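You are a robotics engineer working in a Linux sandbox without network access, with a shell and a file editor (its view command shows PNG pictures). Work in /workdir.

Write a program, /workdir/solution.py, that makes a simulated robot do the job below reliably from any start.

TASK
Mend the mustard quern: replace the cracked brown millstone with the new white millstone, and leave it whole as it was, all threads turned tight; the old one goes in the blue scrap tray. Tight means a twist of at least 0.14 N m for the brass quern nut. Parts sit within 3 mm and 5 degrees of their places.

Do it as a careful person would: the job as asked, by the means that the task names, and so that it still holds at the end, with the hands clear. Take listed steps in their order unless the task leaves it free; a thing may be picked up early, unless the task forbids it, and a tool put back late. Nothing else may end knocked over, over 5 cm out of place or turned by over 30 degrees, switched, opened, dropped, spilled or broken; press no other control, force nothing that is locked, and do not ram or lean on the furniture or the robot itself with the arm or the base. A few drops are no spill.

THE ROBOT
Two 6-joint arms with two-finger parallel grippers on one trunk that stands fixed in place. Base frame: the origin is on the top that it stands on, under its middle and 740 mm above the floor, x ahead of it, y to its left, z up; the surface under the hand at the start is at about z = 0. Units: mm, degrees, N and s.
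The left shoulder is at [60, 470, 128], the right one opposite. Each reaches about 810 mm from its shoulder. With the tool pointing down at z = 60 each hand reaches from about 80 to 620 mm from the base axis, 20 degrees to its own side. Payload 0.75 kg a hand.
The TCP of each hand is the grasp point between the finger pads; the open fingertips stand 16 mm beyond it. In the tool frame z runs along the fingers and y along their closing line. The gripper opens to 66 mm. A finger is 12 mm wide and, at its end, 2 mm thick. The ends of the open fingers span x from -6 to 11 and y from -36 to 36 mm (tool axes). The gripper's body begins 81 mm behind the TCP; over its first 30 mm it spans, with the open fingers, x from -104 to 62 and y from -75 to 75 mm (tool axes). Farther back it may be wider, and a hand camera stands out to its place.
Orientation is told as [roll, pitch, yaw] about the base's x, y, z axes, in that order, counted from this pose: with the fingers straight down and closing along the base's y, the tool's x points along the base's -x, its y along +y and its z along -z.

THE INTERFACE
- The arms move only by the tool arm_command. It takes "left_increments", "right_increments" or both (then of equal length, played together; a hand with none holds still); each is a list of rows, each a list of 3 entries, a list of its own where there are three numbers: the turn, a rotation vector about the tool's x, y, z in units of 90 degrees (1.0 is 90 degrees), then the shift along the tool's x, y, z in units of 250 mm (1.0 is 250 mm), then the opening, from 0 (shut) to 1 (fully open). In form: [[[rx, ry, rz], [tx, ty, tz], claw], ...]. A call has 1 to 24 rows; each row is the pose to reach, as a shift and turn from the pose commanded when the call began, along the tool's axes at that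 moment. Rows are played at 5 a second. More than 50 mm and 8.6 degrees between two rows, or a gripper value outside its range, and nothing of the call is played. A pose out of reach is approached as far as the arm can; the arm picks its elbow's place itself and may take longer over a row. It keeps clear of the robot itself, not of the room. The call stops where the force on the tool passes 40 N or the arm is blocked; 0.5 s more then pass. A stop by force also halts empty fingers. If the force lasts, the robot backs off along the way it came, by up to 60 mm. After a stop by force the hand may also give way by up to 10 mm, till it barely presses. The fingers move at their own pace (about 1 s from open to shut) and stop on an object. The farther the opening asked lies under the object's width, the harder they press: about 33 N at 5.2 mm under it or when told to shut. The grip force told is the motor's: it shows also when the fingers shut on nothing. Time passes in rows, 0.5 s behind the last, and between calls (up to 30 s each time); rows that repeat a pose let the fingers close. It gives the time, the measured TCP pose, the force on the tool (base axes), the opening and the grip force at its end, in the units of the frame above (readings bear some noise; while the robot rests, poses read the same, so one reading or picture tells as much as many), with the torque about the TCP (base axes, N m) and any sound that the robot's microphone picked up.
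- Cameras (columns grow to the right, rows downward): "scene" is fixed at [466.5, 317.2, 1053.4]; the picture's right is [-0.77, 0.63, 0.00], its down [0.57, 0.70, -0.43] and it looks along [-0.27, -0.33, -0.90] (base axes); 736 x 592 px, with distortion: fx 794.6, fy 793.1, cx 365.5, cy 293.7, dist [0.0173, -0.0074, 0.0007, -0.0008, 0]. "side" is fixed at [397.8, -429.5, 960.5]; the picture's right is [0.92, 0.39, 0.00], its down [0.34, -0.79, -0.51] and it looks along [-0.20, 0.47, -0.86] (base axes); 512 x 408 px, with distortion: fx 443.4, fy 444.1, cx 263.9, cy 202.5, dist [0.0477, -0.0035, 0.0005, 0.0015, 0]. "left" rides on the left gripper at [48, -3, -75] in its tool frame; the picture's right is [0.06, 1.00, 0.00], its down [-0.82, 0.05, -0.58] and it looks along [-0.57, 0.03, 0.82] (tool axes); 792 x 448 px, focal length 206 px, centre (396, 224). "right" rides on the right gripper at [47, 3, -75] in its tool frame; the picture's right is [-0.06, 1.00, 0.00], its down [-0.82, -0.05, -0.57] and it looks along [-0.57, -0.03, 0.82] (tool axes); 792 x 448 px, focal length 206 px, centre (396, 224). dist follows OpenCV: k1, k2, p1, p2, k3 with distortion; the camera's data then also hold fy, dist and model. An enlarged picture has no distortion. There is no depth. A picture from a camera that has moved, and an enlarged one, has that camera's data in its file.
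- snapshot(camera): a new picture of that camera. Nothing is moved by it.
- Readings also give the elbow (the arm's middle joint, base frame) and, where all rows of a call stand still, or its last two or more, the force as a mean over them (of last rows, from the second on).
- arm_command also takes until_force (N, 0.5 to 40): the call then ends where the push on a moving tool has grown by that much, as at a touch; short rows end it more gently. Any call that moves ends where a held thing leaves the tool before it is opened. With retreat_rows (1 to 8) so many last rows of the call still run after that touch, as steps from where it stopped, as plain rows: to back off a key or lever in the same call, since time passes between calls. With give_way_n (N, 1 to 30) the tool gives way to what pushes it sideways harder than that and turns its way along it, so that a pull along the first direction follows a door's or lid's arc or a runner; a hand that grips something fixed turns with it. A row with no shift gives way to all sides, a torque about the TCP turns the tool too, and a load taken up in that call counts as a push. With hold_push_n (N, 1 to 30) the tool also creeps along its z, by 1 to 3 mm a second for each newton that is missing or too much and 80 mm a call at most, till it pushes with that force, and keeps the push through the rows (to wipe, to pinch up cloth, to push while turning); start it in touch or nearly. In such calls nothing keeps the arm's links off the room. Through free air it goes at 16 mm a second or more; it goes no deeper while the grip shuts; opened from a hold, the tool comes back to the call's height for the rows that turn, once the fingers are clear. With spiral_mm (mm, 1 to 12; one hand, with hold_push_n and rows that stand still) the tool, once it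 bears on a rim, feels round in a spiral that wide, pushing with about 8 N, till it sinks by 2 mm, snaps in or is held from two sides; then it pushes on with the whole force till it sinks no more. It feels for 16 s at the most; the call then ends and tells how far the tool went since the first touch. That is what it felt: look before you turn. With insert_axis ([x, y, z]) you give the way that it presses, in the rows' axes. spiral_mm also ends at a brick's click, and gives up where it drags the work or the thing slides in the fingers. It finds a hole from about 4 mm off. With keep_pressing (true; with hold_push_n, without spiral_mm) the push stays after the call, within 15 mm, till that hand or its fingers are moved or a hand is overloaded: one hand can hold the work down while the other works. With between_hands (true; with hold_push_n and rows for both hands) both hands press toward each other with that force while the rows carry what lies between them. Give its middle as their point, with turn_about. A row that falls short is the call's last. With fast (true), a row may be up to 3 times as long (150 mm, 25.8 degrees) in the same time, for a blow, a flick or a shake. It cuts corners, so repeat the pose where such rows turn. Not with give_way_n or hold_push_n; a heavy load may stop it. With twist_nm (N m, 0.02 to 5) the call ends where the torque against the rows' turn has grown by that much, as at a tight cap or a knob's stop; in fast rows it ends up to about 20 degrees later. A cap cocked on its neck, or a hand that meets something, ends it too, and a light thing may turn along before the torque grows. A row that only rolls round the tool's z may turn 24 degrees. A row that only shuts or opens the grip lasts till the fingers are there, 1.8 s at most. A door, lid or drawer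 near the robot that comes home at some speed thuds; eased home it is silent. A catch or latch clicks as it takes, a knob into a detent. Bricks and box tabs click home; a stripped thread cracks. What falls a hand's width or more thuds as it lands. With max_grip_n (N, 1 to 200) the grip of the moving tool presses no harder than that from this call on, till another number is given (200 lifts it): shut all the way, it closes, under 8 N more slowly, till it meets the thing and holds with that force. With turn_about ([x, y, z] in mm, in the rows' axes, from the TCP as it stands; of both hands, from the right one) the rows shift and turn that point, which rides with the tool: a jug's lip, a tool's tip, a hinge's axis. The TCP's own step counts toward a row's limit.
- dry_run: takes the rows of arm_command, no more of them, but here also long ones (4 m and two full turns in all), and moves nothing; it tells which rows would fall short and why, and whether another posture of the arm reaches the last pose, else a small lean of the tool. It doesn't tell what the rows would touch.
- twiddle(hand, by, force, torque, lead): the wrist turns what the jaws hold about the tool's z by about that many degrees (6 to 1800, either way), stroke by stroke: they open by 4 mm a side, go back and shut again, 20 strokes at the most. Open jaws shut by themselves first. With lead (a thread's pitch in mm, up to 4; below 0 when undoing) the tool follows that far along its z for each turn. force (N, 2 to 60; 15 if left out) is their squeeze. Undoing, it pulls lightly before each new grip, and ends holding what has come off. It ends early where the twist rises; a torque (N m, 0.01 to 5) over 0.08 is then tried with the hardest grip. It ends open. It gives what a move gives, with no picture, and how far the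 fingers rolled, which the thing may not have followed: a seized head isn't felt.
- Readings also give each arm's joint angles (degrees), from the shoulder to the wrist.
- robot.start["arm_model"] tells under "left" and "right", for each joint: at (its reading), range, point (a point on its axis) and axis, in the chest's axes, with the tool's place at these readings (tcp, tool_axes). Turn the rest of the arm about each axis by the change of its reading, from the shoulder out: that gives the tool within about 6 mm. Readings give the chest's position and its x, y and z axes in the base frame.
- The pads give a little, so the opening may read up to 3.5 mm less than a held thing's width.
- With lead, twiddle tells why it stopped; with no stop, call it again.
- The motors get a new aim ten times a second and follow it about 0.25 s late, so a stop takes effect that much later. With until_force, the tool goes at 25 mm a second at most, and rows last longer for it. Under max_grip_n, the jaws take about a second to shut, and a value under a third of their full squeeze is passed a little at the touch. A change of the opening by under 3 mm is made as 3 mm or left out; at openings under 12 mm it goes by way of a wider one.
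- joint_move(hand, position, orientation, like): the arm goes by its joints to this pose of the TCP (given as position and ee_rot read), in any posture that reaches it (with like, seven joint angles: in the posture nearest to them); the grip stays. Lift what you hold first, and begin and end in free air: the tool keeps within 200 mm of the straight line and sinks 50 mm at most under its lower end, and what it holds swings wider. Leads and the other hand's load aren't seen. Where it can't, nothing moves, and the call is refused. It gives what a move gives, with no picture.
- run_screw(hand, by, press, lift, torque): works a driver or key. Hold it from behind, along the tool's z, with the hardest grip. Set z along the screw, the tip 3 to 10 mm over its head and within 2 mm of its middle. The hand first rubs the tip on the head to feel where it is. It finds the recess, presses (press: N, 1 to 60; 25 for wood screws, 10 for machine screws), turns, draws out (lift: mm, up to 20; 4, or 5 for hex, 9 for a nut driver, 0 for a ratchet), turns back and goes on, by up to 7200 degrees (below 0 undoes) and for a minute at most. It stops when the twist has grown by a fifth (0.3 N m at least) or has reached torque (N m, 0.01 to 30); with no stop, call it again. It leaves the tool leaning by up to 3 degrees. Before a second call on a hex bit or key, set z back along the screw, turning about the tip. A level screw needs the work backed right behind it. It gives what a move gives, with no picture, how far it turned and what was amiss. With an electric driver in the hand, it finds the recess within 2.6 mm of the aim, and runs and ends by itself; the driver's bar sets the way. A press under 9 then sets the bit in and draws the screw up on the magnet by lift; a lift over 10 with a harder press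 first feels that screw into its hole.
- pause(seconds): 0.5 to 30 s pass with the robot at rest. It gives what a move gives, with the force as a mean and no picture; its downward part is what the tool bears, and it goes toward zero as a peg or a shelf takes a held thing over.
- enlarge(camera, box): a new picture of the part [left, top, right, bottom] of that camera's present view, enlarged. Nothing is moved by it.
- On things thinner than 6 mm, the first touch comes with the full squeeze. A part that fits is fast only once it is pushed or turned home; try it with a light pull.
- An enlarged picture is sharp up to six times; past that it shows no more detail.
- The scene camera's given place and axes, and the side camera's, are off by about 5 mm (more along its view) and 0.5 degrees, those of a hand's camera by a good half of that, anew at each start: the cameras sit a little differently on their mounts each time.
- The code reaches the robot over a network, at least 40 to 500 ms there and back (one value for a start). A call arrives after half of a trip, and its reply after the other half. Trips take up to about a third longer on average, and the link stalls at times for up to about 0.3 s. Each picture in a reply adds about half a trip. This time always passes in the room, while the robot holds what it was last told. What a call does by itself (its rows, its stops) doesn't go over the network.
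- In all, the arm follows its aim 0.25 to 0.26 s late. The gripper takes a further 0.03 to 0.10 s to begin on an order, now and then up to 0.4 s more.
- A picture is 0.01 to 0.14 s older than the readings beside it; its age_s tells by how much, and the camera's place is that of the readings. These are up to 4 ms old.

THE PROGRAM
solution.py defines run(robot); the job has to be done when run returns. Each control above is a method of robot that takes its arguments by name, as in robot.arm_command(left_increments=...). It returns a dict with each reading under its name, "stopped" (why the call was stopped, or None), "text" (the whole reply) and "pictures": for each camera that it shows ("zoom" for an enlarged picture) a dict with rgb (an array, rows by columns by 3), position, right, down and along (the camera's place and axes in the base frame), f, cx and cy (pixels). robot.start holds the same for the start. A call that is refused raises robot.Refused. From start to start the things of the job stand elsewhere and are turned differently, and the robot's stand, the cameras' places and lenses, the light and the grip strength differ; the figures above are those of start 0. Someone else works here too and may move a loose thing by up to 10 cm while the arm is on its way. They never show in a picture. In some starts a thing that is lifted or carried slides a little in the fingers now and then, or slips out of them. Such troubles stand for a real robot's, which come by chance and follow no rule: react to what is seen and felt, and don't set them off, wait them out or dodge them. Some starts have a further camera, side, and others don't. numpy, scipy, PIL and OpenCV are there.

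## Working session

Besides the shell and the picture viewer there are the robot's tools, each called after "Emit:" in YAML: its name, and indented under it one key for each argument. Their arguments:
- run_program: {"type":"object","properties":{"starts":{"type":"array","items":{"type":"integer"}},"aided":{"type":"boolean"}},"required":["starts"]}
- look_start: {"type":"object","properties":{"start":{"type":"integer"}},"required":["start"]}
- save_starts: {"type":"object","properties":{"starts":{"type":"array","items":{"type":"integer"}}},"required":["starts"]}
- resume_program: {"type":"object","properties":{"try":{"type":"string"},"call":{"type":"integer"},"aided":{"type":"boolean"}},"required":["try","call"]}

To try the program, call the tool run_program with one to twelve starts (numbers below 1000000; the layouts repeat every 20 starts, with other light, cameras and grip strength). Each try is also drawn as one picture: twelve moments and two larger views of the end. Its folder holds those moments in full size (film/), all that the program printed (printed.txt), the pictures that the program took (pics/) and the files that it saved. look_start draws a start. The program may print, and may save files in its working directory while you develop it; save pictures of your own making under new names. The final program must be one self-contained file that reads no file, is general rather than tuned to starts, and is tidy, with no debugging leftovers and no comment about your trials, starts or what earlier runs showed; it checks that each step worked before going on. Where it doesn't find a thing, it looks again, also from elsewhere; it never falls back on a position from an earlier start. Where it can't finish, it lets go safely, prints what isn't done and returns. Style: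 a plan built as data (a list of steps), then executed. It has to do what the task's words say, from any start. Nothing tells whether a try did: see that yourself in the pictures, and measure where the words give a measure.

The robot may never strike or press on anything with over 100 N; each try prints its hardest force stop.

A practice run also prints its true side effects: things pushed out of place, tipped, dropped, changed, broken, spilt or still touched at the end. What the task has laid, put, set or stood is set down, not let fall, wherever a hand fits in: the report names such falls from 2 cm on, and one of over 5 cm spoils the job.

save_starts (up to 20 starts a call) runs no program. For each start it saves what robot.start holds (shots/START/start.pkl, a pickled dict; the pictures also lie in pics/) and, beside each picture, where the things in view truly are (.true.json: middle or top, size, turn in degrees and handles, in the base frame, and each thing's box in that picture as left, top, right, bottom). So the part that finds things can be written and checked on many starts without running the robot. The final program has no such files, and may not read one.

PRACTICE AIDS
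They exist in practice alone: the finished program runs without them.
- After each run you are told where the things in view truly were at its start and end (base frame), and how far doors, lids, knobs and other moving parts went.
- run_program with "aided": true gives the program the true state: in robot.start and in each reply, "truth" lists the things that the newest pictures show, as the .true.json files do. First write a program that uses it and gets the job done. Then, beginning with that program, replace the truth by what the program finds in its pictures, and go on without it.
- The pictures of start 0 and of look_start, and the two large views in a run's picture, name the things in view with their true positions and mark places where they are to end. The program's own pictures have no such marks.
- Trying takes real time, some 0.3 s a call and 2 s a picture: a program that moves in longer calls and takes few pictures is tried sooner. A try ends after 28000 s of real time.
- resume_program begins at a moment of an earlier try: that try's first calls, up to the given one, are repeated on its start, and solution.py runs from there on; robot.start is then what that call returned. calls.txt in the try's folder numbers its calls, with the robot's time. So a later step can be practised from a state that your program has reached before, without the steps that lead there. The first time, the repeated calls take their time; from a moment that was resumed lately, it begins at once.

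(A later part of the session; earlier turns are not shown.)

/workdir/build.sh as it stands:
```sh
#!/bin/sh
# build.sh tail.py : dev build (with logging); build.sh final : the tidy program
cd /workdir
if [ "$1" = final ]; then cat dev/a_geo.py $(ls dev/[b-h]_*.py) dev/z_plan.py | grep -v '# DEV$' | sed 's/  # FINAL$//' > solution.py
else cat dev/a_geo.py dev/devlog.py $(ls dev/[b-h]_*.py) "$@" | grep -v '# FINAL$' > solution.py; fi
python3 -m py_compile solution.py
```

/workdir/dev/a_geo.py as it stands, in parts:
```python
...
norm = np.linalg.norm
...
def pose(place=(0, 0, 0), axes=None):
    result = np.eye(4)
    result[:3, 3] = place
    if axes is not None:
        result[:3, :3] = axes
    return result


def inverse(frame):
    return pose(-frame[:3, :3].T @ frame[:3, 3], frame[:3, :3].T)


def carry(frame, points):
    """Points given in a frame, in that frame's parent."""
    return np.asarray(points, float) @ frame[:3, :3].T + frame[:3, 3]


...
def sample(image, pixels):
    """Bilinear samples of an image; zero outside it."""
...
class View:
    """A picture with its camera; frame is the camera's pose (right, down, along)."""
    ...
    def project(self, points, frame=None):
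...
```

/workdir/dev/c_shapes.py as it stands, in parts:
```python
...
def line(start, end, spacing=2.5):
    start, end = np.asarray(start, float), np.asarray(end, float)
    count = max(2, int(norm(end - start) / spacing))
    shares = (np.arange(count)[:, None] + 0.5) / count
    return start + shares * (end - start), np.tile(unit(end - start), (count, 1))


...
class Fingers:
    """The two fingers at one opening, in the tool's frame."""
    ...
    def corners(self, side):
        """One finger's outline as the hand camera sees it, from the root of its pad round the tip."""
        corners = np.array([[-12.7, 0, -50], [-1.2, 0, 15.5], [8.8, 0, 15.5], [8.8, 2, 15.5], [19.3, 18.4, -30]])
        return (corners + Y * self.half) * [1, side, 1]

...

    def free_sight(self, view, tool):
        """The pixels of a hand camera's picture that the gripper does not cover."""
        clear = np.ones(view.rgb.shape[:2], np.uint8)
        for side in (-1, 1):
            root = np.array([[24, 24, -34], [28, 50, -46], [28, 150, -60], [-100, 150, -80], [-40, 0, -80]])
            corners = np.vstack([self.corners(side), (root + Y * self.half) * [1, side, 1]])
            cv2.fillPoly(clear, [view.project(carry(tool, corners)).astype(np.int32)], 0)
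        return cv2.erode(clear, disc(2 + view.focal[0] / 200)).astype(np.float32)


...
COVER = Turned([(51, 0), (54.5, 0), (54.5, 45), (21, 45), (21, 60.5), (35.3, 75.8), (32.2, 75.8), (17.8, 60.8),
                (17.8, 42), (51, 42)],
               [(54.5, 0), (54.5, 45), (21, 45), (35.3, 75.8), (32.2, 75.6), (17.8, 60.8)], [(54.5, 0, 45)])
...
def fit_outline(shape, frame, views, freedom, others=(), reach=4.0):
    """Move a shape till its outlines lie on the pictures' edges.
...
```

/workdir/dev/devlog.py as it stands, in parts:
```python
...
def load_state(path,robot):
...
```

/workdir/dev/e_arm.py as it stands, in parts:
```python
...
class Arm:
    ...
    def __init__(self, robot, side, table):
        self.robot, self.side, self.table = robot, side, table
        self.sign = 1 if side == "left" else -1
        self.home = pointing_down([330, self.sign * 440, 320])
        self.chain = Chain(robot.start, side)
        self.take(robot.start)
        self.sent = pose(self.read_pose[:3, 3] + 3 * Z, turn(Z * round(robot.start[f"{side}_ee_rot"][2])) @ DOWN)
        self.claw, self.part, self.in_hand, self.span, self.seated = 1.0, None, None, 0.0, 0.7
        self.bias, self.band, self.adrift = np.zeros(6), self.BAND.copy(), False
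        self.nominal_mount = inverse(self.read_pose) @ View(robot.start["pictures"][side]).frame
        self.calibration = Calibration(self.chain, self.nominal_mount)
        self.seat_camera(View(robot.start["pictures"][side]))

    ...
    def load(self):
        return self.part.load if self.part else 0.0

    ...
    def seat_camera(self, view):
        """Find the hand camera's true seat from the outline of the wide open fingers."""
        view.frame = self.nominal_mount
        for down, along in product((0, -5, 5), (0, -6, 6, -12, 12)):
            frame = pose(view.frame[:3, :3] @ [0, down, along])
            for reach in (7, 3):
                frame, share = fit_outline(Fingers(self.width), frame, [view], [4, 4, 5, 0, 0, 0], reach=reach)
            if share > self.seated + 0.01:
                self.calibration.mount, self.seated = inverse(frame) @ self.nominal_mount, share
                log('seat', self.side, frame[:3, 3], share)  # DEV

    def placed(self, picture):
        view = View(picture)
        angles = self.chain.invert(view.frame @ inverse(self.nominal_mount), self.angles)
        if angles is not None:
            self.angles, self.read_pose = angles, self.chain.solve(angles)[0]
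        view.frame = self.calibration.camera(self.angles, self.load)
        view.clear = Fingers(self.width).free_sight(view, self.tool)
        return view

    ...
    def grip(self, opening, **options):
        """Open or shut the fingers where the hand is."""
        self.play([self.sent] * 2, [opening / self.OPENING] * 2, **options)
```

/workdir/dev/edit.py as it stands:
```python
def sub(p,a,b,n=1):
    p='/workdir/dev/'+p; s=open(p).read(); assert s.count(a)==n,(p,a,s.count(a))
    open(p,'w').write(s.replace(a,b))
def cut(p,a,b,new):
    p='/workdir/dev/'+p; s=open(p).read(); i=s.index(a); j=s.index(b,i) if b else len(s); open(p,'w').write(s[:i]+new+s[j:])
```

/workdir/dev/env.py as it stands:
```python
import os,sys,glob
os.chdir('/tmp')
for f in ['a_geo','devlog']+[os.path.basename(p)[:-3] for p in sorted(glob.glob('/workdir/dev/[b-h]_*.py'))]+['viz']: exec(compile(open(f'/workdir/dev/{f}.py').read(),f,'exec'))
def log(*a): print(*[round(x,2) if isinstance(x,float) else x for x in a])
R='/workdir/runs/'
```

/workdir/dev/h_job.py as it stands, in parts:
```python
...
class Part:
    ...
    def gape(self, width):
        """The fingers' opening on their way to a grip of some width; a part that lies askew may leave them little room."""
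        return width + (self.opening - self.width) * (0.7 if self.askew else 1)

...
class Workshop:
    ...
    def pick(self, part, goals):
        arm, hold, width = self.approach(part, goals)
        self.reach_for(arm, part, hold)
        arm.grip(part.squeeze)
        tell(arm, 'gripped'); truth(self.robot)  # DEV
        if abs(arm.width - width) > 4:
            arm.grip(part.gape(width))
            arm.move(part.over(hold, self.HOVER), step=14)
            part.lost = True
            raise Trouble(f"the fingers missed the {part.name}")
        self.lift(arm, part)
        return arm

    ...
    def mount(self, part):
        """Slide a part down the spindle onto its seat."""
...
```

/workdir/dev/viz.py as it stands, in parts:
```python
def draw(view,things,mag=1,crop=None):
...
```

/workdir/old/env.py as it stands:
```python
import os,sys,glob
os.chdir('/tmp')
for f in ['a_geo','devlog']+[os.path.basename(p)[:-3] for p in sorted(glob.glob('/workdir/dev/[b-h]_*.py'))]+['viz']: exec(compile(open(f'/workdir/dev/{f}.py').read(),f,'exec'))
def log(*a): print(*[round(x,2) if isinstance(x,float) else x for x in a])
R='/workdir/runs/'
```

Emit:
run_program:
  starts: [346,347,348,349,350,351,352,353,354,355,356,357]
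  aided: true

```text
start 346: the program ran to its end; ended at 812 s after 389 calls; force stops 0; side effects: none; picture: runs/060_start346/film.png
truly, at the start (base frame, mm): new white millstone middle [126.0, -197.0, 21.0], turned 79.0 degrees; yellow stone cover middle [132.0, 30.0, 73.0], turned 90.0 degrees; red hand wheel middle [132.0, 31.0, 122.0], turned 90.0 degrees; brass quern nut middle [132.0, 30.0, 133.0], turned 90.0 degrees; cracked brown millstone middle [132.0, 30.0, 69.0], turned 90.0 degrees; quern scrap top [83.0, 235.0, 4.0], turned 87.0 degrees; blue scrap tray middle [83.0, 235.0, 15.0], turned 87.0 degrees
truly, at the end (base frame, mm): new white millstone middle [132.0, 31.0, 69.0], turned 29.0 degrees; yellow stone cover middle [132.0, 31.0, 73.0], turned 90.0 degrees; red hand wheel middle [132.0, 31.0, 122.0], turned 90.0 degrees; brass quern nut middle [132.0, 30.0, 133.0], turned 43.0 degrees; cracked brown millstone middle [84.0, 237.0, 25.0], turned 30.0 degrees; quern scrap top [83.0, 235.0, 4.0], turned 87.0 degrees
The quern is mended.

start 347: the program ran to its end; ended at 645 s after 300 calls; force stops 0; side effects: none; picture: runs/060_start347/film.png
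truly, at the start (base frame, mm): new white millstone middle [167.0, -207.0, 21.0], turned -41.0 degrees; yellow stone cover middle [132.0, 30.0, 73.0], turned 90.0 degrees; red hand wheel middle [132.0, 31.0, 122.0], turned 90.0 degrees; brass quern nut middle [132.0, 30.0, 133.0], turned 90.0 degrees; quern scrap top [72.0, 237.0, 4.0], turned 101.0 degrees; blue scrap tray middle [72.0, 237.0, 15.0], turned 101.0 degrees
truly, at the end (base frame, mm): new white millstone middle [132.0, 30.0, 69.0], turned -91.0 degrees; yellow stone cover middle [131.0, 29.0, 73.0], turned 90.0 degrees; red hand wheel middle [132.0, 31.0, 122.0], turned 90.0 degrees; brass quern nut middle [132.0, 30.0, 133.0], turned 18.0 degrees; cracked brown millstone middle [73.0, 236.0, 25.0], turned 29.0 degrees; quern scrap top [72.0, 237.0, 4.0], turned 101.0 degrees
The quern is mended.

start 348: the program ran to its end; ended at 718 s after 297 calls; force stops 0; side effects: none; picture: runs/060_start348/film.png
truly, at the start (base frame, mm): new white millstone middle [308.0, 224.0, 21.0], turned -36.0 degrees; yellow stone cover middle [168.0, 20.0, 73.0], turned -90.0 degrees; red hand wheel middle [168.0, 19.0, 122.0], turned -90.0 degrees; brass quern nut middle [168.0, 20.0, 133.0], turned -90.0 degrees; cracked brown millstone middle [168.0, 20.0, 69.0], turned -90.0 degrees; quern scrap top [293.0, -185.0, 4.0], turned -76.0 degrees; blue scrap tray middle [293.0, -185.0, 15.0], turned -76.0 degrees; quern leaflet middle [536.0, -33.0, 133.0], turned -100.0 degrees
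truly, at the end (base frame, mm): new white millstone middle [168.0, 20.0, 69.0], turned -30.0 degrees; yellow stone cover middle [168.0, 21.0, 73.0], turned -90.0 degrees; red hand wheel middle [168.0, 18.0, 122.0], turned -91.0 degrees; brass quern nut middle [168.0, 20.0, 133.0], turned -104.0 degrees; cracked brown millstone middle [293.0, -185.0, 25.0], turned -120.0 degrees; quern scrap top [293.0, -185.0, 4.0], turned -76.0 degrees; blue scrap tray middle [293.0, -185.0, 15.0], turned -76.0 degrees
The quern is mended.

start 349: the program ran to its end; ended at 644 s after 307 calls; force stops 0; side effects: none; picture: runs/060_start349/film.png
truly, at the start (base frame, mm): new white millstone middle [255.0, 183.0, 21.0], turned -106.0 degrees; yellow stone cover middle [218.0, -30.0, 73.0], turned -90.0 degrees; red hand wheel middle [218.0, -31.0, 122.0], turned -90.0 degrees; brass quern nut middle [218.0, -30.0, 133.0], turned -90.0 degrees; cracked brown millstone middle [218.0, -30.0, 69.0], turned -90.0 degrees; quern scrap top [243.0, -224.0, 4.0], turned -109.0 degrees; blue scrap tray middle [243.0, -224.0, 15.0], turned -109.0 degrees; quern leaflet middle [529.0, -40.0, 133.0], turned -70.0 degrees
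truly, at the end (base frame, mm): new white millstone middle [218.0, -31.0, 69.0], turned -90.0 degrees; yellow stone cover middle [219.0, -30.0, 73.0], turned -90.0 degrees; red hand wheel middle [218.0, -30.0, 122.0], turned -91.0 degrees; brass quern nut middle [218.0, -30.0, 133.0], turned -25.0 degrees; cracked brown millstone middle [245.0, -222.0, 25.0], turned -91.0 degrees; quern scrap top [243.0, -224.0, 4.0], turned -109.0 degrees; blue scrap tray middle [243.0, -224.0, 15.0], turned -109.0 degrees
The quern is mended.

start 350: the program ran to its end; ended at 637 s after 293 calls; force stops 0; side effects: none; picture: runs/060_start350/film.png
truly, at the start (base frame, mm): new white millstone middle [164.0, 180.0, 21.0], turned 97.0 degrees; yellow stone cover middle [268.0, 20.0, 73.0], turned -90.0 degrees; red hand wheel middle [268.0, 19.0, 122.0], turned -90.0 degrees; brass quern nut middle [268.0, 20.0, 133.0], turned -90.0 degrees; cracked brown millstone middle [268.0, 20.0, 69.0], turned -90.0 degrees; quern scrap top [278.0, -178.0, 4.0], turned -91.0 degrees; blue scrap tray middle [278.0, -178.0, 15.0], turned -91.0 degrees; quern leaflet middle [526.0, 138.0, 133.0], turned -102.0 degrees
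truly, at the end (base frame, mm): new white millstone middle [267.0, 20.0, 69.0], turned 90.0 degrees; yellow stone cover middle [267.0, 20.0, 73.0], turned -90.0 degrees; red hand wheel middle [268.0, 19.0, 122.0], turned -90.0 degrees; brass quern nut middle [268.0, 20.0, 133.0], turned -46.0 degrees; cracked brown millstone middle [279.0, -178.0, 25.0], turned -90.0 degrees; quern scrap top [278.0, -177.0, 4.0], turned -91.0 degrees; blue scrap tray middle [278.0, -177.0, 15.0], turned -91.0 degrees; quern leaflet middle [526.0, 138.0, 133.0], turned -102.0 degrees
The quern is mended.

start 351: the program ran to its end; ended at 684 s after 296 calls; force stops 0; side effects: none; picture: runs/060_start351/film.png
truly, at the start (base frame, mm): new white millstone middle [212.0, 221.0, 21.0], turned -50.0 degrees; yellow stone cover middle [268.0, -80.0, 73.0], turned -90.0 degrees; red hand wheel middle [268.0, -81.0, 122.0], turned -90.0 degrees; brass quern nut middle [268.0, -80.0, 133.0], turned -90.0 degrees; cracked brown millstone middle [268.0, -80.0, 69.0], turned -90.0 degrees; quern scrap top [230.0, -239.0, 4.0], turned -95.0 degrees; blue scrap tray middle [230.0, -239.0, 15.0], turned -95.0 degrees; quern leaflet middle [565.0, -31.0, 133.0], turned -76.0 degrees
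truly, at the end (base frame, mm): new white millstone middle [268.0, -81.0, 69.0], turned -90.0 degrees; yellow stone cover middle [268.0, -80.0, 73.0], turned -90.0 degrees; red hand wheel middle [268.0, -82.0, 122.0], turned -90.0 degrees; brass quern nut middle [268.0, -80.0, 133.0], turned -119.0 degrees; cracked brown millstone middle [230.0, -239.0, 25.0], turned -120.0 degrees; quern scrap top [230.0, -239.0, 4.0], turned -95.0 degrees; blue scrap tray middle [230.0, -239.0, 15.0], turned -95.0 degrees
The quern is mended.

start 352: the program ran to its end; ended at 1107 s after 474 calls; force stops 0; side effects: none; picture: runs/060_start352/film.png
truly, at the start (base frame, mm): new white millstone middle [72.0, -245.0, 21.0], turned 3.0 degrees; yellow stone cover middle [182.0, 30.0, 73.0], turned 90.0 degrees; red hand wheel middle [182.0, 31.0, 122.0], turned 90.0 degrees; brass quern nut middle [182.0, 30.0, 133.0], turned 90.0 degrees; cracked brown millstone middle [182.0, 30.0, 69.0], turned 90.0 degrees; quern scrap top [217.0, 269.0, 4.0], turned 122.0 degrees; blue scrap tray middle [217.0, 269.0, 15.0], turned 122.0 degrees
truly, at the end (base frame, mm): new white millstone middle [182.0, 29.0, 69.0], turned 23.0 degrees; yellow stone cover middle [420.0, 232.0, 38.0], turned 120.0 degrees; red hand wheel middle [3.0, 253.0, 32.0], turned 60.0 degrees; brass quern nut middle [345.0, 131.0, 7.0], turned 102.0 degrees; cracked brown millstone middle [217.0, 269.0, 25.0], turned 90.0 degrees; quern scrap top [217.0, 269.0, 4.0], turned 122.0 degrees; blue scrap tray middle [217.0, 269.0, 15.0], turned 122.0 degrees
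put the cover back: the fingers missed the cover
put the cover back: the fingers missed the cover
put the cover back: the fingers missed the cover
put the cover back: the fingers missed the cover
put the cover back: the fingers missed the cover
put the cover back: the fingers missed the cover
put the cover back: the fingers missed the cover
put the cover back: the fingers missed the cover
put the cover back: the fingers missed the cover
put the cover back: the fingers missed the cover
Not done: put the cover back; put the hand wheel back; start the nut on its thread; turn the nut tight; take the hands away

start 353: the program ran to its end; ended at 615 s after 302 calls; force stops 0; side effects: none; picture: runs/060_start353/film.png
truly, at the start (base frame, mm): new white millstone middle [306.0, -140.0, 21.0], turned -83.0 degrees; yellow stone cover middle [132.0, 30.0, 73.0], turned 90.0 degrees; red hand wheel middle [132.0, 31.0, 122.0], turned 90.0 degrees; brass quern nut middle [132.0, 30.0, 133.0], turned 90.0 degrees; cracked brown millstone middle [132.0, 30.0, 69.0], turned 90.0 degrees; quern scrap top [61.0, 244.0, 4.0], turned 62.0 degrees; blue scrap tray middle [61.0, 244.0, 15.0], turned 62.0 degrees
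truly, at the end (base frame, mm): new white millstone middle [132.0, 30.0, 69.0], turned -90.0 degrees; yellow stone cover middle [132.0, 30.0, 73.0], turned 90.0 degrees; red hand wheel middle [132.0, 30.0, 122.0], turned 90.0 degrees; brass quern nut middle [132.0, 30.0, 133.0], turned 115.0 degrees; cracked brown millstone middle [61.0, 244.0, 25.0], turned 30.0 degrees; quern scrap top [61.0, 244.0, 4.0], turned 62.0 degrees
The quern is mended.

start 354: the program ran to its end; ended at 702 s after 294 calls; force stops 0; side effects: none; picture: runs/060_start354/film.png
truly, at the start (base frame, mm): new white millstone middle [254.0, 104.0, 21.0], turned 120.0 degrees; yellow stone cover middle [268.0, -80.0, 73.0], turned -90.0 degrees; red hand wheel middle [268.0, -81.0, 122.0], turned -90.0 degrees; brass quern nut middle [268.0, -80.0, 133.0], turned -90.0 degrees; cracked brown millstone middle [268.0, -80.0, 69.0], turned -90.0 degrees; quern scrap top [210.0, -274.0, 4.0], turned -95.0 degrees; blue scrap tray middle [210.0, -274.0, 15.0], turned -95.0 degrees; quern leaflet middle [540.0, 14.0, 133.0], turned -80.0 degrees
truly, at the end (base frame, mm): new white millstone middle [268.0, -80.0, 69.0], turned 150.0 degrees; yellow stone cover middle [268.0, -79.0, 73.0], turned -90.0 degrees; red hand wheel middle [268.0, -81.0, 122.0], turned -89.0 degrees; brass quern nut middle [268.0, -80.0, 133.0], turned -40.0 degrees; cracked brown millstone middle [211.0, -273.0, 25.0], turned -89.0 degrees; quern scrap top [210.0, -274.0, 4.0], turned -95.0 degrees; blue scrap tray middle [210.0, -274.0, 15.0], turned -95.0 degrees
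The quern is mended.

start 355: the program ran to its end; ended at 614 s after 303 calls; force stops 0; side effects: none; picture: runs/060_start355/film.png
truly, at the start (base frame, mm): new white millstone middle [249.0, 217.0, 21.0], turned 61.0 degrees; yellow stone cover middle [268.0, -80.0, 73.0], turned -90.0 degrees; red hand wheel middle [268.0, -81.0, 122.0], turned -90.0 degrees; brass quern nut middle [268.0, -80.0, 133.0], turned -90.0 degrees; cracked brown millstone middle [268.0, -80.0, 69.0], turned -90.0 degrees; quern scrap top [219.0, -261.0, 4.0], turned -70.0 degrees; blue scrap tray middle [219.0, -261.0, 15.0], turned -70.0 degrees; quern leaflet middle [504.0, -93.0, 133.0], turned -78.0 degrees
truly, at the end (base frame, mm): new white millstone middle [268.0, -80.0, 69.0], turned 30.0 degrees; yellow stone cover middle [268.0, -80.0, 73.0], turned -90.0 degrees; red hand wheel middle [268.0, -81.0, 122.0], turned -91.0 degrees; brass quern nut middle [268.0, -80.0, 133.0], turned 105.0 degrees; cracked brown millstone middle [219.0, -261.0, 25.0], turned -90.0 degrees; quern scrap top [219.0, -261.0, 4.0], turned -70.0 degrees; blue scrap tray middle [219.0, -261.0, 15.0], turned -70.0 degrees
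The quern is mended.

start 356: the program ran to its end; ended at 769 s after 302 calls; force stops 0; side effects: none; picture: runs/060_start356/film.png
truly, at the start (base frame, mm): new white millstone middle [102.0, -261.0, 21.0], turned -50.0 degrees; yellow stone cover middle [132.0, -20.0, 73.0], turned 90.0 degrees; red hand wheel middle [132.0, -19.0, 122.0], turned 90.0 degrees; brass quern nut middle [132.0, -20.0, 133.0], turned 90.0 degrees; cracked brown millstone middle [132.0, -20.0, 69.0], turned 90.0 degrees; quern scrap top [195.0, 169.0, 4.0], turned 123.0 degrees; blue scrap tray middle [195.0, 169.0, 15.0], turned 123.0 degrees
truly, at the end (base frame, mm): new white millstone middle [132.0, -19.0, 69.0], turned -91.0 degrees; yellow stone cover middle [133.0, -18.0, 73.0], turned 90.0 degrees; red hand wheel middle [132.0, -18.0, 122.0], turned 90.0 degrees; brass quern nut middle [132.0, -20.0, 133.0], turned 156.0 degrees; cracked brown millstone middle [195.0, 168.0, 25.0], turned 29.0 degrees; quern scrap top [195.0, 169.0, 4.0], turned 123.0 degrees; blue scrap tray middle [195.0, 169.0, 15.0], turned 123.0 degrees
The quern is mended.

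start 357: the program ran to its end; ended at 719 s after 329 calls; force stops 1, the hardest at 44 N; side effects: none; picture: runs/060_start357/film.png
truly, at the start (base frame, mm): new white millstone middle [123.0, -280.0, 21.0], turned 55.0 degrees; yellow stone cover middle [132.0, -20.0, 73.0], turned 90.0 degrees; red hand wheel middle [132.0, -19.0, 122.0], turned 90.0 degrees; brass quern nut middle [132.0, -20.0, 133.0], turned 90.0 degrees; cracked brown millstone middle [132.0, -20.0, 69.0], turned 90.0 degrees; quern scrap top [67.0, 224.0, 4.0], turned 68.0 degrees; blue scrap tray middle [67.0, 224.0, 15.0], turned 68.0 degrees
truly, at the end (base frame, mm): new white millstone middle [132.0, -19.0, 69.0], turned 30.0 degrees; yellow stone cover middle [132.0, -18.0, 73.0], turned 89.0 degrees; red hand wheel middle [132.0, -18.0, 122.0], turned 91.0 degrees; brass quern nut middle [132.0, -20.0, 133.0], turned 154.0 degrees; cracked brown millstone middle [67.0, 224.0, 25.0], turned 31.0 degrees; quern scrap top [67.0, 224.0, 4.0], turned 68.0 degrees
take the hand wheel off: the hand wheel slipped out of the fingers
The quern is mended.
```

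```bash
cd /workdir; f=runs/060_start352/log.txt; grep "^seat" $f; grep -E "^gripped" $f | sed 's/  */ /g' | cut -c1-120; sed -n '/#### put the cover/,/TROUBLE/p' $f | sed 's/  */ /g' | cut -c1-150; grep "in hand cover" $f; grep TRUTH $f | grep -o "COV [^|]*" | uniq | tr '\n' ' '; grep TRUTH $f | grep -o "NEW [^|]*" | uniq | tr '\n' ' '
```

```text
seat left [ 3.61 -0.17 -3.37] 0.82
seat left [  6.17  -2.87 -12.06] 0.87
seat right [-0.19  0.17 -1.84] 0.99
seat left [  6.14  -2.85 -12.07] 0.89
seat left [  6.14  -2.85 -12.06] 0.9
gripped 227.6 tool [178.14 19.8 130.07] w 29.6 30.9 F [ 0.3 -2.7 3.6] [0.1, -0.01, -0.02] 
gripped 268.1 tool [180.67 14.92 114.79] w 24.5 0.0 F [-0.4 1.1 6.4] [-0.14, 0.02, 0.01] 
gripped 308.6 tool [181.65 15.03 98.21] w 26.9 31.6 F [-0.3 3.1 7.2] [0.12, -0.22, 0.06] 
gripped 354.7 tool [ 113.29 -292.92 44.56] w 26.9 30.8 F [0.5 0.6 0.9] [0.13, 0.15, 0.03] 
gripped 412.8 tool [419.85 218.74 72.41] w 17.3 0.0 F [ 0.7 -0.7 -0.7] [0.02, 0.09, -0.03] 
gripped 489.7 tool [420.56 218.43 73.02] w 18.7 0.0 F [0.7 0.1 0.2] [0.07, 0.07, 0.01] 
gripped 563.9 tool [420.62 219.12 73.89] w 19.0 0.1 F [ 0.6 -1.4 0. ] [-0.05, -0.05, -0.01] 
gripped 641.0 tool [420.97 219.3 72.57] w 17.7 0.1 F [ 0.3 -0.3 -1.9] [-0.1, -0.03, 0.04] 
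gripped 719.3 tool [420.57 219.82 71.58] w 17.0 0.0 F [ 2.9 -1.7 0. ] [0.05, 0.13, 0.0] 
gripped 795.5 tool [420.05 219.89 72.78] w 18.0 0.0 F [ 1.4 -0.3 -0.8] [0.03, 0.1, 0.02] 
gripped 870.6 tool [420.28 220.43 72.13] w 17.3 0.2 F [ 0.5 0.4 -0.7] [0.0, -0.01, 0.0] 
gripped 947.2 tool [421.02 219.96 74.23] w 19.7 0.0 F [ 2. -0.9 -1.3] [0.04, 0.03, -0.03] 
gripped 1021.9 tool [420.72 220.24 73.3 ] w 18.7 0.0 F [ 0.2 0. -2. ] [-0.01, 0.04, 0.01] 
gripped 1097.7 tool [420.59 220.97 73.11] w 18.4 0.0 F [ 0.5 0.4 -1.7] [0.0, 0.01, 0.02] 
##### put the cover back
 route 2 0 (0, 0, 0) 18.0
 route 0 0 (0, 0, 0) 18.0
 look left news [-0.24 -0.18 -0.06 -0.03 -0.15 0.01] 1.64 [148. 1. 0.31 0.81] rest [ 0.11 -0.18 0.03] [-0.01 -0.07 0.01]
 view 56
 spot cover [422.19 222.35 0. ] 0.0 0.84
 examine cover [418.84 220.6 0.47] 29.9 0.0 0.91
 settle 403.0 [ 0.7 -0.73 -1.56] [ 0.12 -0.06 -0.36] F [ 3.2 -2.1 0.9] b [-0.02 0.05 0.31 -0.07 -0.31 -0.15]
 look left news [-0.3 0.31 -0.11 -0.06 -0.21 -0.01] 2.18 [105. 1. 0.33 0.82] rest [0.14 0.13 0.02] [-0.01 -0.07 -0.01]
 view 57
 reach cover [418.89 220.53 0.52] 0.99
 settle 405.6 [-1.16 -0.02 0.13] [0.15 0. 0.53] F [-1.2 0.6 -1. ] b [ 0.05 0.11 0.23 -0.13 -0.33 0.22]
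 settle 406.9 [-1.71 -0.93 -0.42] [-0.21 0.25 -0.18] F [ 0.2 -0.9 -1.1] b [ 0.1 0.14 0.14 0.04 -0.32 0.1 ]
 view 58
 reach cover [418.98 220.74 0.27] 0.99
gripped 412.8 tool [419.85 218.74 72.41] w 17.3 0.0 F [ 0.7 -0.7 -0.7] [0.02, 0.09, -0.03] 
 TRUTH NEW 182,29,69 y23 t0 | COV 420,230,38 y120 t0 | WHL 3,253,32 y60 t0 | NUT 345,131,7 y102 t0 | OLD 217,269,25 y90 t0 |
!!! TROUBLE the fingers missed the cover 
  in hand cover [ 5.46  1.33 79.14] [ 1.16  0.4  -0.  ] 0.99
  in hand cover [ 5.38  1.27 79.12] [-0.39  0.09  0.  ] 0.99
COV 182,30,73 y90 t0  COV 182,31,73 y90 t0  COV 181,30,73 y90 t0  COV 420,231,38 y120 t0  COV 420,230,38 y120 t0  COV 420,231,38 y120 t0  COV 421,231,38 y120 t0  COV 420,231,38 y120 t0  COV 420,232,38 y120 t0  NEW 72,-245,21 y3 t0  NEW 115,-283,21 y3 t0  NEW 183,29,162 y30 t0  NEW 182,30,153 y30 t1  NEW 182,30,82 y30 t1  NEW 182,29,72 y23 t0  NEW 182,29,69 y23 t0  
```

```bash
cd /workdir; cat > /tmp/s1.py <<'EOF'
exec(open('/workdir/dev/env.py').read())
import json
def startview(run,side):
    d=json.load(open(f'{R}{run}/pics/000_{side}.json')); d['rgb']=cv2.imread(f'{R}{run}/pics/000_{side}.png')[...,::-1]
    return View(d)
run,side='060_start352','left'
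shop=load_state(f'{R}{run}/state_1.pkl',None)[0]
a=[a for a in shop.arms if a.side==side][0]
v=startview(run,side); v.frame=a.nominal_mount
cv2.imwrite('/tmp/o.png',draw(v,[(Fingers(66),pose([3.61,-0.17,-3.37])),(Fingers(66),pose([6.17,-2.87,-12.06]))],2)[280:896,250:1400])
EOF
python3 /tmp/s1.py; grep -n "^def line" -A8 dev/c_shapes.py; grep -n "^def sample" -A10 dev/a_geo.py
```

```text
16:def line(start, end, spacing=2.5):
17-    start, end = np.asarray(start, float), np.asarray(end, float)
18-    count = max(2, int(norm(end - start) / spacing))
19-    shares = (np.arange(count)[:, None] + 0.5) / count
20-    return start + shares * (end - start), np.tile(unit(end - start), (count, 1))
21-
22-
23-def rod_flanks(start, end, radius, eye, spacing=2.5):
24-    """The two outlines of a round rod as seen from the eye."""
104:def sample(image, pixels):
105-    """Bilinear samples of an image; zero outside it."""
106-    pixels = np.asarray(pixels, np.float32)
107-    if pixels.ndim == 2 and len(pixels) > 30000:
108-        return np.concatenate([sample(image, half) for half in np.array_split(pixels, 2)])
109-    grid = pixels if pixels.ndim == 3 else pixels[None]
110-    values = cv2.remap(image, grid[..., 0], grid[..., 1], cv2.INTER_LINEAR)
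111-    return values if pixels.ndim == 3 else values[0]
112-
113-
114-class View:
```

View /tmp/o.png

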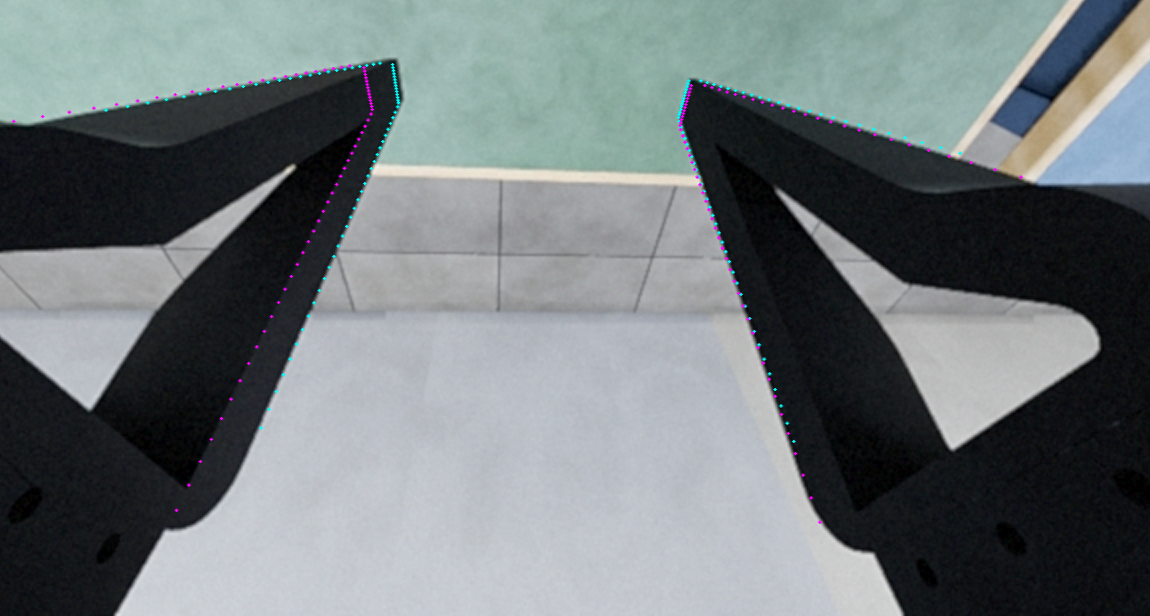

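```bash
cd /workdir; cat > /tmp/s4.py <<'EOF'
exec(open('/workdir/dev/env.py').read())
def log(*a): pass
import json, pickle
from multiprocessing import Pool
def startview(run,side):
    d=json.load(open(f'{R}{run}/pics/000_{side}.json')); d['rgb']=cv2.imread(f'{R}{run}/pics/000_{side}.png')[...,::-1]
    return View(d)
def fits(view,mount,k):
    view.frame=mount; F=Fingers(66); raw=view.rgb
    if k:
        view.rgb=np.maximum(raw,k*np.median(raw[:len(raw)//3]))
    out=[]
    for down,along in product((0,-5,5),(0,-6,6,-12,12)):
        frame=pose(mount[:3,:3]@[0,down,along])
        for reach in (7,3): frame,share=fit_outline(F,frame,[view],[4,4,5,0,0,0],reach=reach)
        out.append((share,frame))
    out.sort(key=lambda f:-f[0]); view.rgb=raw
    b=out[0]; other=max([s for s,f in out if norm((f-b[1])[:3,3])>2],default=0); n=sum(norm((f-b[1])[:3,3])<1 for s,f in out)
    fin=fit_outline(F,b[1],[view],[2,2,2,0,0,0],reach=0.5)
    return b[0],other,n,b[1][:3,3],fin[0][:3,3]
def job(run):
    out=[]
    shop=load_state(f'{R}{run}/state_1.pkl',None)[0]
    for a in shop.arms:
        v=startview(run,a.side); r0=fits(v,a.nominal_mount,0); r1=fits(v,a.nominal_mount,0.45)
        out.append((run,a.side,r0,r1,np.median(v.rgb[:149])))
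    return out
runs=list({p.split('/')[-3].split('start')[1]:p.split('/')[-3] for p in sorted(glob.glob(R+'0[3456][0-9]_*/pics/000_left.png')) if os.path.exists(p.replace('pics/000_left.png','state_1.pkl'))}.values())
with Pool(2) as p: o=sum(p.map(job,runs),[])
print(len(o))
for i in (2,3): print('share min/med',np.percentile([r[i][0] for r in o],[0,5,50]),'gap',np.percentile([r[i][0]-r[i][1] for r in o],[0,2,10,50]),'n',np.percentile([r[i][2] for r in o],[0,5,50]))
D=np.array([r[3][3]-r[2][3] for r in o]);print('bias',np.median(D,0),np.percentile(abs(D),90,0))
D2=np.array([r[3][4]-r[2][3] for r in o]);print('bias refit',np.median(D2,0),np.percentile(abs(D2),90,0))
for r in o:
    if norm(r[3][3]-r[2][3])>1.6 or r[3][0]-r[3][1]<0.15 or r[3][0]<.75: print(r[0],r[1],'raw %.2f %.2f %d'%r[2][:3],r[2][3],'clip %.2f %.2f %d'%r[3][:3],r[3][3],r[4])
EOF
OMP_NUM_THREADS=1 python3 /tmp/s4.py
```

```text
192
share min/med [0.83 0.87 0.96] gap [0.05 0.08 0.13 0.23] n [ 2.  6. 10.]
share min/med [0.75 0.85 0.95] gap [0.06 0.13 0.23 0.44] n [ 1.  9. 13.]
bias [-0.1  -0.    0.51] [0.19 0.06 0.94]
bias refit [-0.    0.    0.01] [0.01 0.01 0.03]
036_start43 right raw 0.96 0.81 6 [ 3.68  0.63 -3.85] clip 0.92 0.79 7 [ 3.64  0.62 -3.58] 119.0
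037_start108 right raw 0.85 0.73 9 [-1.39 -2.95  1.56] clip 0.94 0.61 12 [-1.97 -3.38  3.65] 105.0
038_start123 right raw 0.93 0.79 7 [ 1.69 -0.31  0.16] clip 0.89 0.80 10 [ 1.57 -0.34  0.79] 110.0
038_start130 right raw 0.89 0.75 11 [ 3.01 -0.75 -1.79] clip 0.93 0.26 1 [ 2.62 -1.06 -0.22] 155.0
050_start302 right raw 0.94 0.79 7 [-2.14  3.64 -2.22] clip 0.85 0.77 9 [-2.22  3.66 -1.83] 81.0
050_start303 right raw 0.90 0.73 8 [-3.35 -1.44  4.69] clip 0.83 0.77 10 [-3.43 -1.48  5.03] 91.0
053_start318 left raw 0.96 0.75 7 [-1.49 -1.17  0.37] clip 0.78 0.70 9 [-1.55 -1.09  0.73] 135.0
060_start352 left raw 0.87 0.82 2 [  6.17  -2.87 -12.06] clip 0.85 0.23 14 [ 3.42 -0.15 -2.42] 137.0
060_start355 left raw 1.00 0.81 11 [ 2.21 -0.68 -3.8 ] clip 1.00 0.87 11 [ 2.21 -0.67 -3.88] 157.0
060_start357 left raw 0.83 0.73 13 [-4.29 -0.67  3.17] clip 0.95 0.28 14 [-4.73 -0.6   4.87] 113.0
```

```bash
cd /workdir; cat > /tmp/s5.py <<'EOF'
exec(open('/tmp/s4.py').read().split('def fits')[0])
def cands(view,mount):
    view.frame=mount; F=Fingers(66); grey=view.rgb.mean(2); out=[]
    for down,along in product((0,-5,5),(0,-6,6,-12,12)):
        frame=pose(mount[:3,:3]@[0,down,along])
        for reach in (7,3): frame,share=fit_outline(F,frame,[view],[4,4,5,0,0,0],reach=reach)
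        c=[]
        for side in (-1,1):
            gap_,pad=(sample(grey,view.project(carry(frame,line(*Fingers(66+e).corners(side)[:2])[0]))) for e in (-3,3))
            c.append(np.median(gap_-pad)/np.median(grey[:len(grey)//3]))
        out.append((share,min(c),frame[:3,3]))
    return out
def job(run):
    shop=load_state(f'{R}{run}/state_1.pkl',None)[0]
    return [(run,a.side,cands(startview(run,a.side),a.nominal_mount)) for a in shop.arms]
runs=list({p.split('/')[-3].split('start')[1]:p.split('/')[-3] for p in sorted(glob.glob(R+'0[3456][0-9]_*/pics/000_left.png')) if os.path.exists(p.replace('pics/000_left.png','state_1.pkl'))}.values())
with Pool(2) as p: o=sum(p.map(job,runs),[])
pickle.dump(o,open('/tmp/c.pkl','wb'))
rows=[]
for run,side,c in o:
    sc=lambda k:k[0]*np.clip(k[1]/0.4,0,1)
    b=max(c,key=sc); ot=max([k for k in c if norm(k[2]-b[2])>2] or [(0,0,b[2])],key=sc)
    rows.append((sc(b)-sc(ot),run,side,b,ot))
rows.sort(key=lambda r:r[0])
for r in rows[:8]: print('%.2f'%r[0],r[1],r[2],'%.2f %.2f'%r[3][:2],r[3][2],'| %.2f %.2f'%r[4][:2],r[4][2])
print('contrast of best',np.percentile([r[3][1] for r in rows],[0,2,10,50]),'of other',np.percentile([r[4][1] for r in rows],[50,90,98,100]))
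EOF
OMP_NUM_THREADS=1 python3 /tmp/s5.py
```

```text
0.17 036_start51 left 0.93 0.79 [ 2.46  0.5  -4.59] | 0.76 1.19 [-6.87 -5.95 18.63]
0.19 037_start108 right 0.85 0.60 [-1.39 -2.95  1.56] | 0.66 0.85 [-7.21  0.07 16.13]
0.20 037_start119 right 0.97 0.66 [ 2.8   1.01 -5.63] | 0.77 0.63 [ 1.9   0.17 -2.9 ]
0.21 053_start318 left 0.96 0.31 [-1.49 -1.17  0.37] | 0.75 0.29 [-4.46 -3.22  7.5 ]
0.23 058_start328 right 0.94 0.61 [-1.48 -0.93  0.09] | 0.71 0.81 [-7.93  3.51 15.29]
0.26 041_start151 left 0.99 0.68 [-1.39  0.24 -2.66] | 0.73 1.26 [-6.09 -2.82  8.17]
0.27 050_start310 left 0.89 1.55 [-5.94 -1.24 -0.12] | 0.62 1.52 [-5.4  -1.09  3.04]
0.38 059_start338 left 0.92 0.31 [-2.66 -2.72  0.09] | 0.60 0.22 [-0.41 -2.76 12.46]
contrast of best [0.31 0.59 0.63 0.89] of other [0.1  0.19 0.82 1.52]
```

```bash
cd /workdir; cat > /tmp/e.py <<'EOF'
exec(open('/workdir/dev/edit.py').read())
sub('c_shapes.py', '''    def free_sight(self, view, tool):''', '''    def contrast(self, view, tool):
        """How much brighter it is just beside each pad than just on it, as a share of the table's brightness."""
        grey, steps = view.rgb.mean(2), []
        for side in (-1, 1):
            edge = line(*self.corners(side)[:2])[0]
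            beside, on = (sample(grey, view.project(carry(tool, edge + shift * side * Y))) for shift in (-1.5, 1.5))
            steps.append(np.median(beside - on))
        return min(steps) / np.median(grey[:len(grey) // 3])

    def free_sight(self, view, tool):''')
cut('e_arm.py', "        view.frame = self.nominal_mount\n", "    def placed(", '''        view.frame, fingers = self.nominal_mount, Fingers(self.width)
        for down, along in product((0, -5, 5), (0, -6, 6, -12, 12)):
            frame = pose(view.frame[:3, :3] @ [0, down, along])
            for reach in (7, 3):
                frame, share = fit_outline(fingers, frame, [view], [4, 4, 5, 0, 0, 0], reach=reach)
            merit = share * min(1, fingers.contrast(view, frame) / 0.4)
            if merit > self.seated + 0.01:
                self.calibration.mount, self.seated = inverse(frame) @ self.nominal_mount, merit
                log('seat', self.side, frame[:3, 3], merit)  # DEV

''')
sub('e_arm.py', "1.0, None, None, 0.0, 0.7", "1.0, None, None, 0.0, 0.6")
sub('h_job.py', "        if abs(arm.width - width) > 4:\n            arm.grip(part.gape(width))", "        if not -(8 if part.shape is COVER else 4) < arm.width - width < 4.5:\n            arm.grip(part.gape(width))")
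EOF
python3 /tmp/e.py; cat dev/edit.py; grep -n "def seat_camera" -A16 dev/e_arm.py; ./build.sh dev/z_plan.py
```

```text
def sub(p,a,b,n=1):
    p='/workdir/dev/'+p; s=open(p).read(); assert s.count(a)==n,(p,a,s.count(a))
    open(p,'w').write(s.replace(a,b))
def cut(p,a,b,new):
    p='/workdir/dev/'+p; s=open(p).read(); i=s.index(a); j=s.index(b,i) if b else len(s); open(p,'w').write(s[:i]+new+s[j:])
61:    def seat_camera(self, view):
62-        """Find the hand camera's true seat from the outline of the wide open fingers."""
63-        view.frame, fingers = self.nominal_mount, Fingers(self.width)
64-        for down, along in product((0, -5, 5), (0, -6, 6, -12, 12)):
65-            frame = pose(view.frame[:3, :3] @ [0, down, along])
66-            for reach in (7, 3):
67-                frame, share = fit_outline(fingers, frame, [view], [4, 4, 5, 0, 0, 0], reach=reach)
68-            merit = share * min(1, fingers.contrast(view, frame) / 0.4)
69-            if merit > self.seated + 0.01:
70-                self.calibration.mount, self.seated = inverse(frame) @ self.nominal_mount, merit
71-                log('seat', self.side, frame[:3, 3], merit)  # DEV
72-
73-    def placed(self, picture):
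74-        view = View(picture)
75-        angles = self.chain.invert(view.frame @ inverse(self.nominal_mount), self.angles)
76-        if angles is not None:
77-            self.angles, self.read_pose = angles, self.chain.solve(angles)[0]
```

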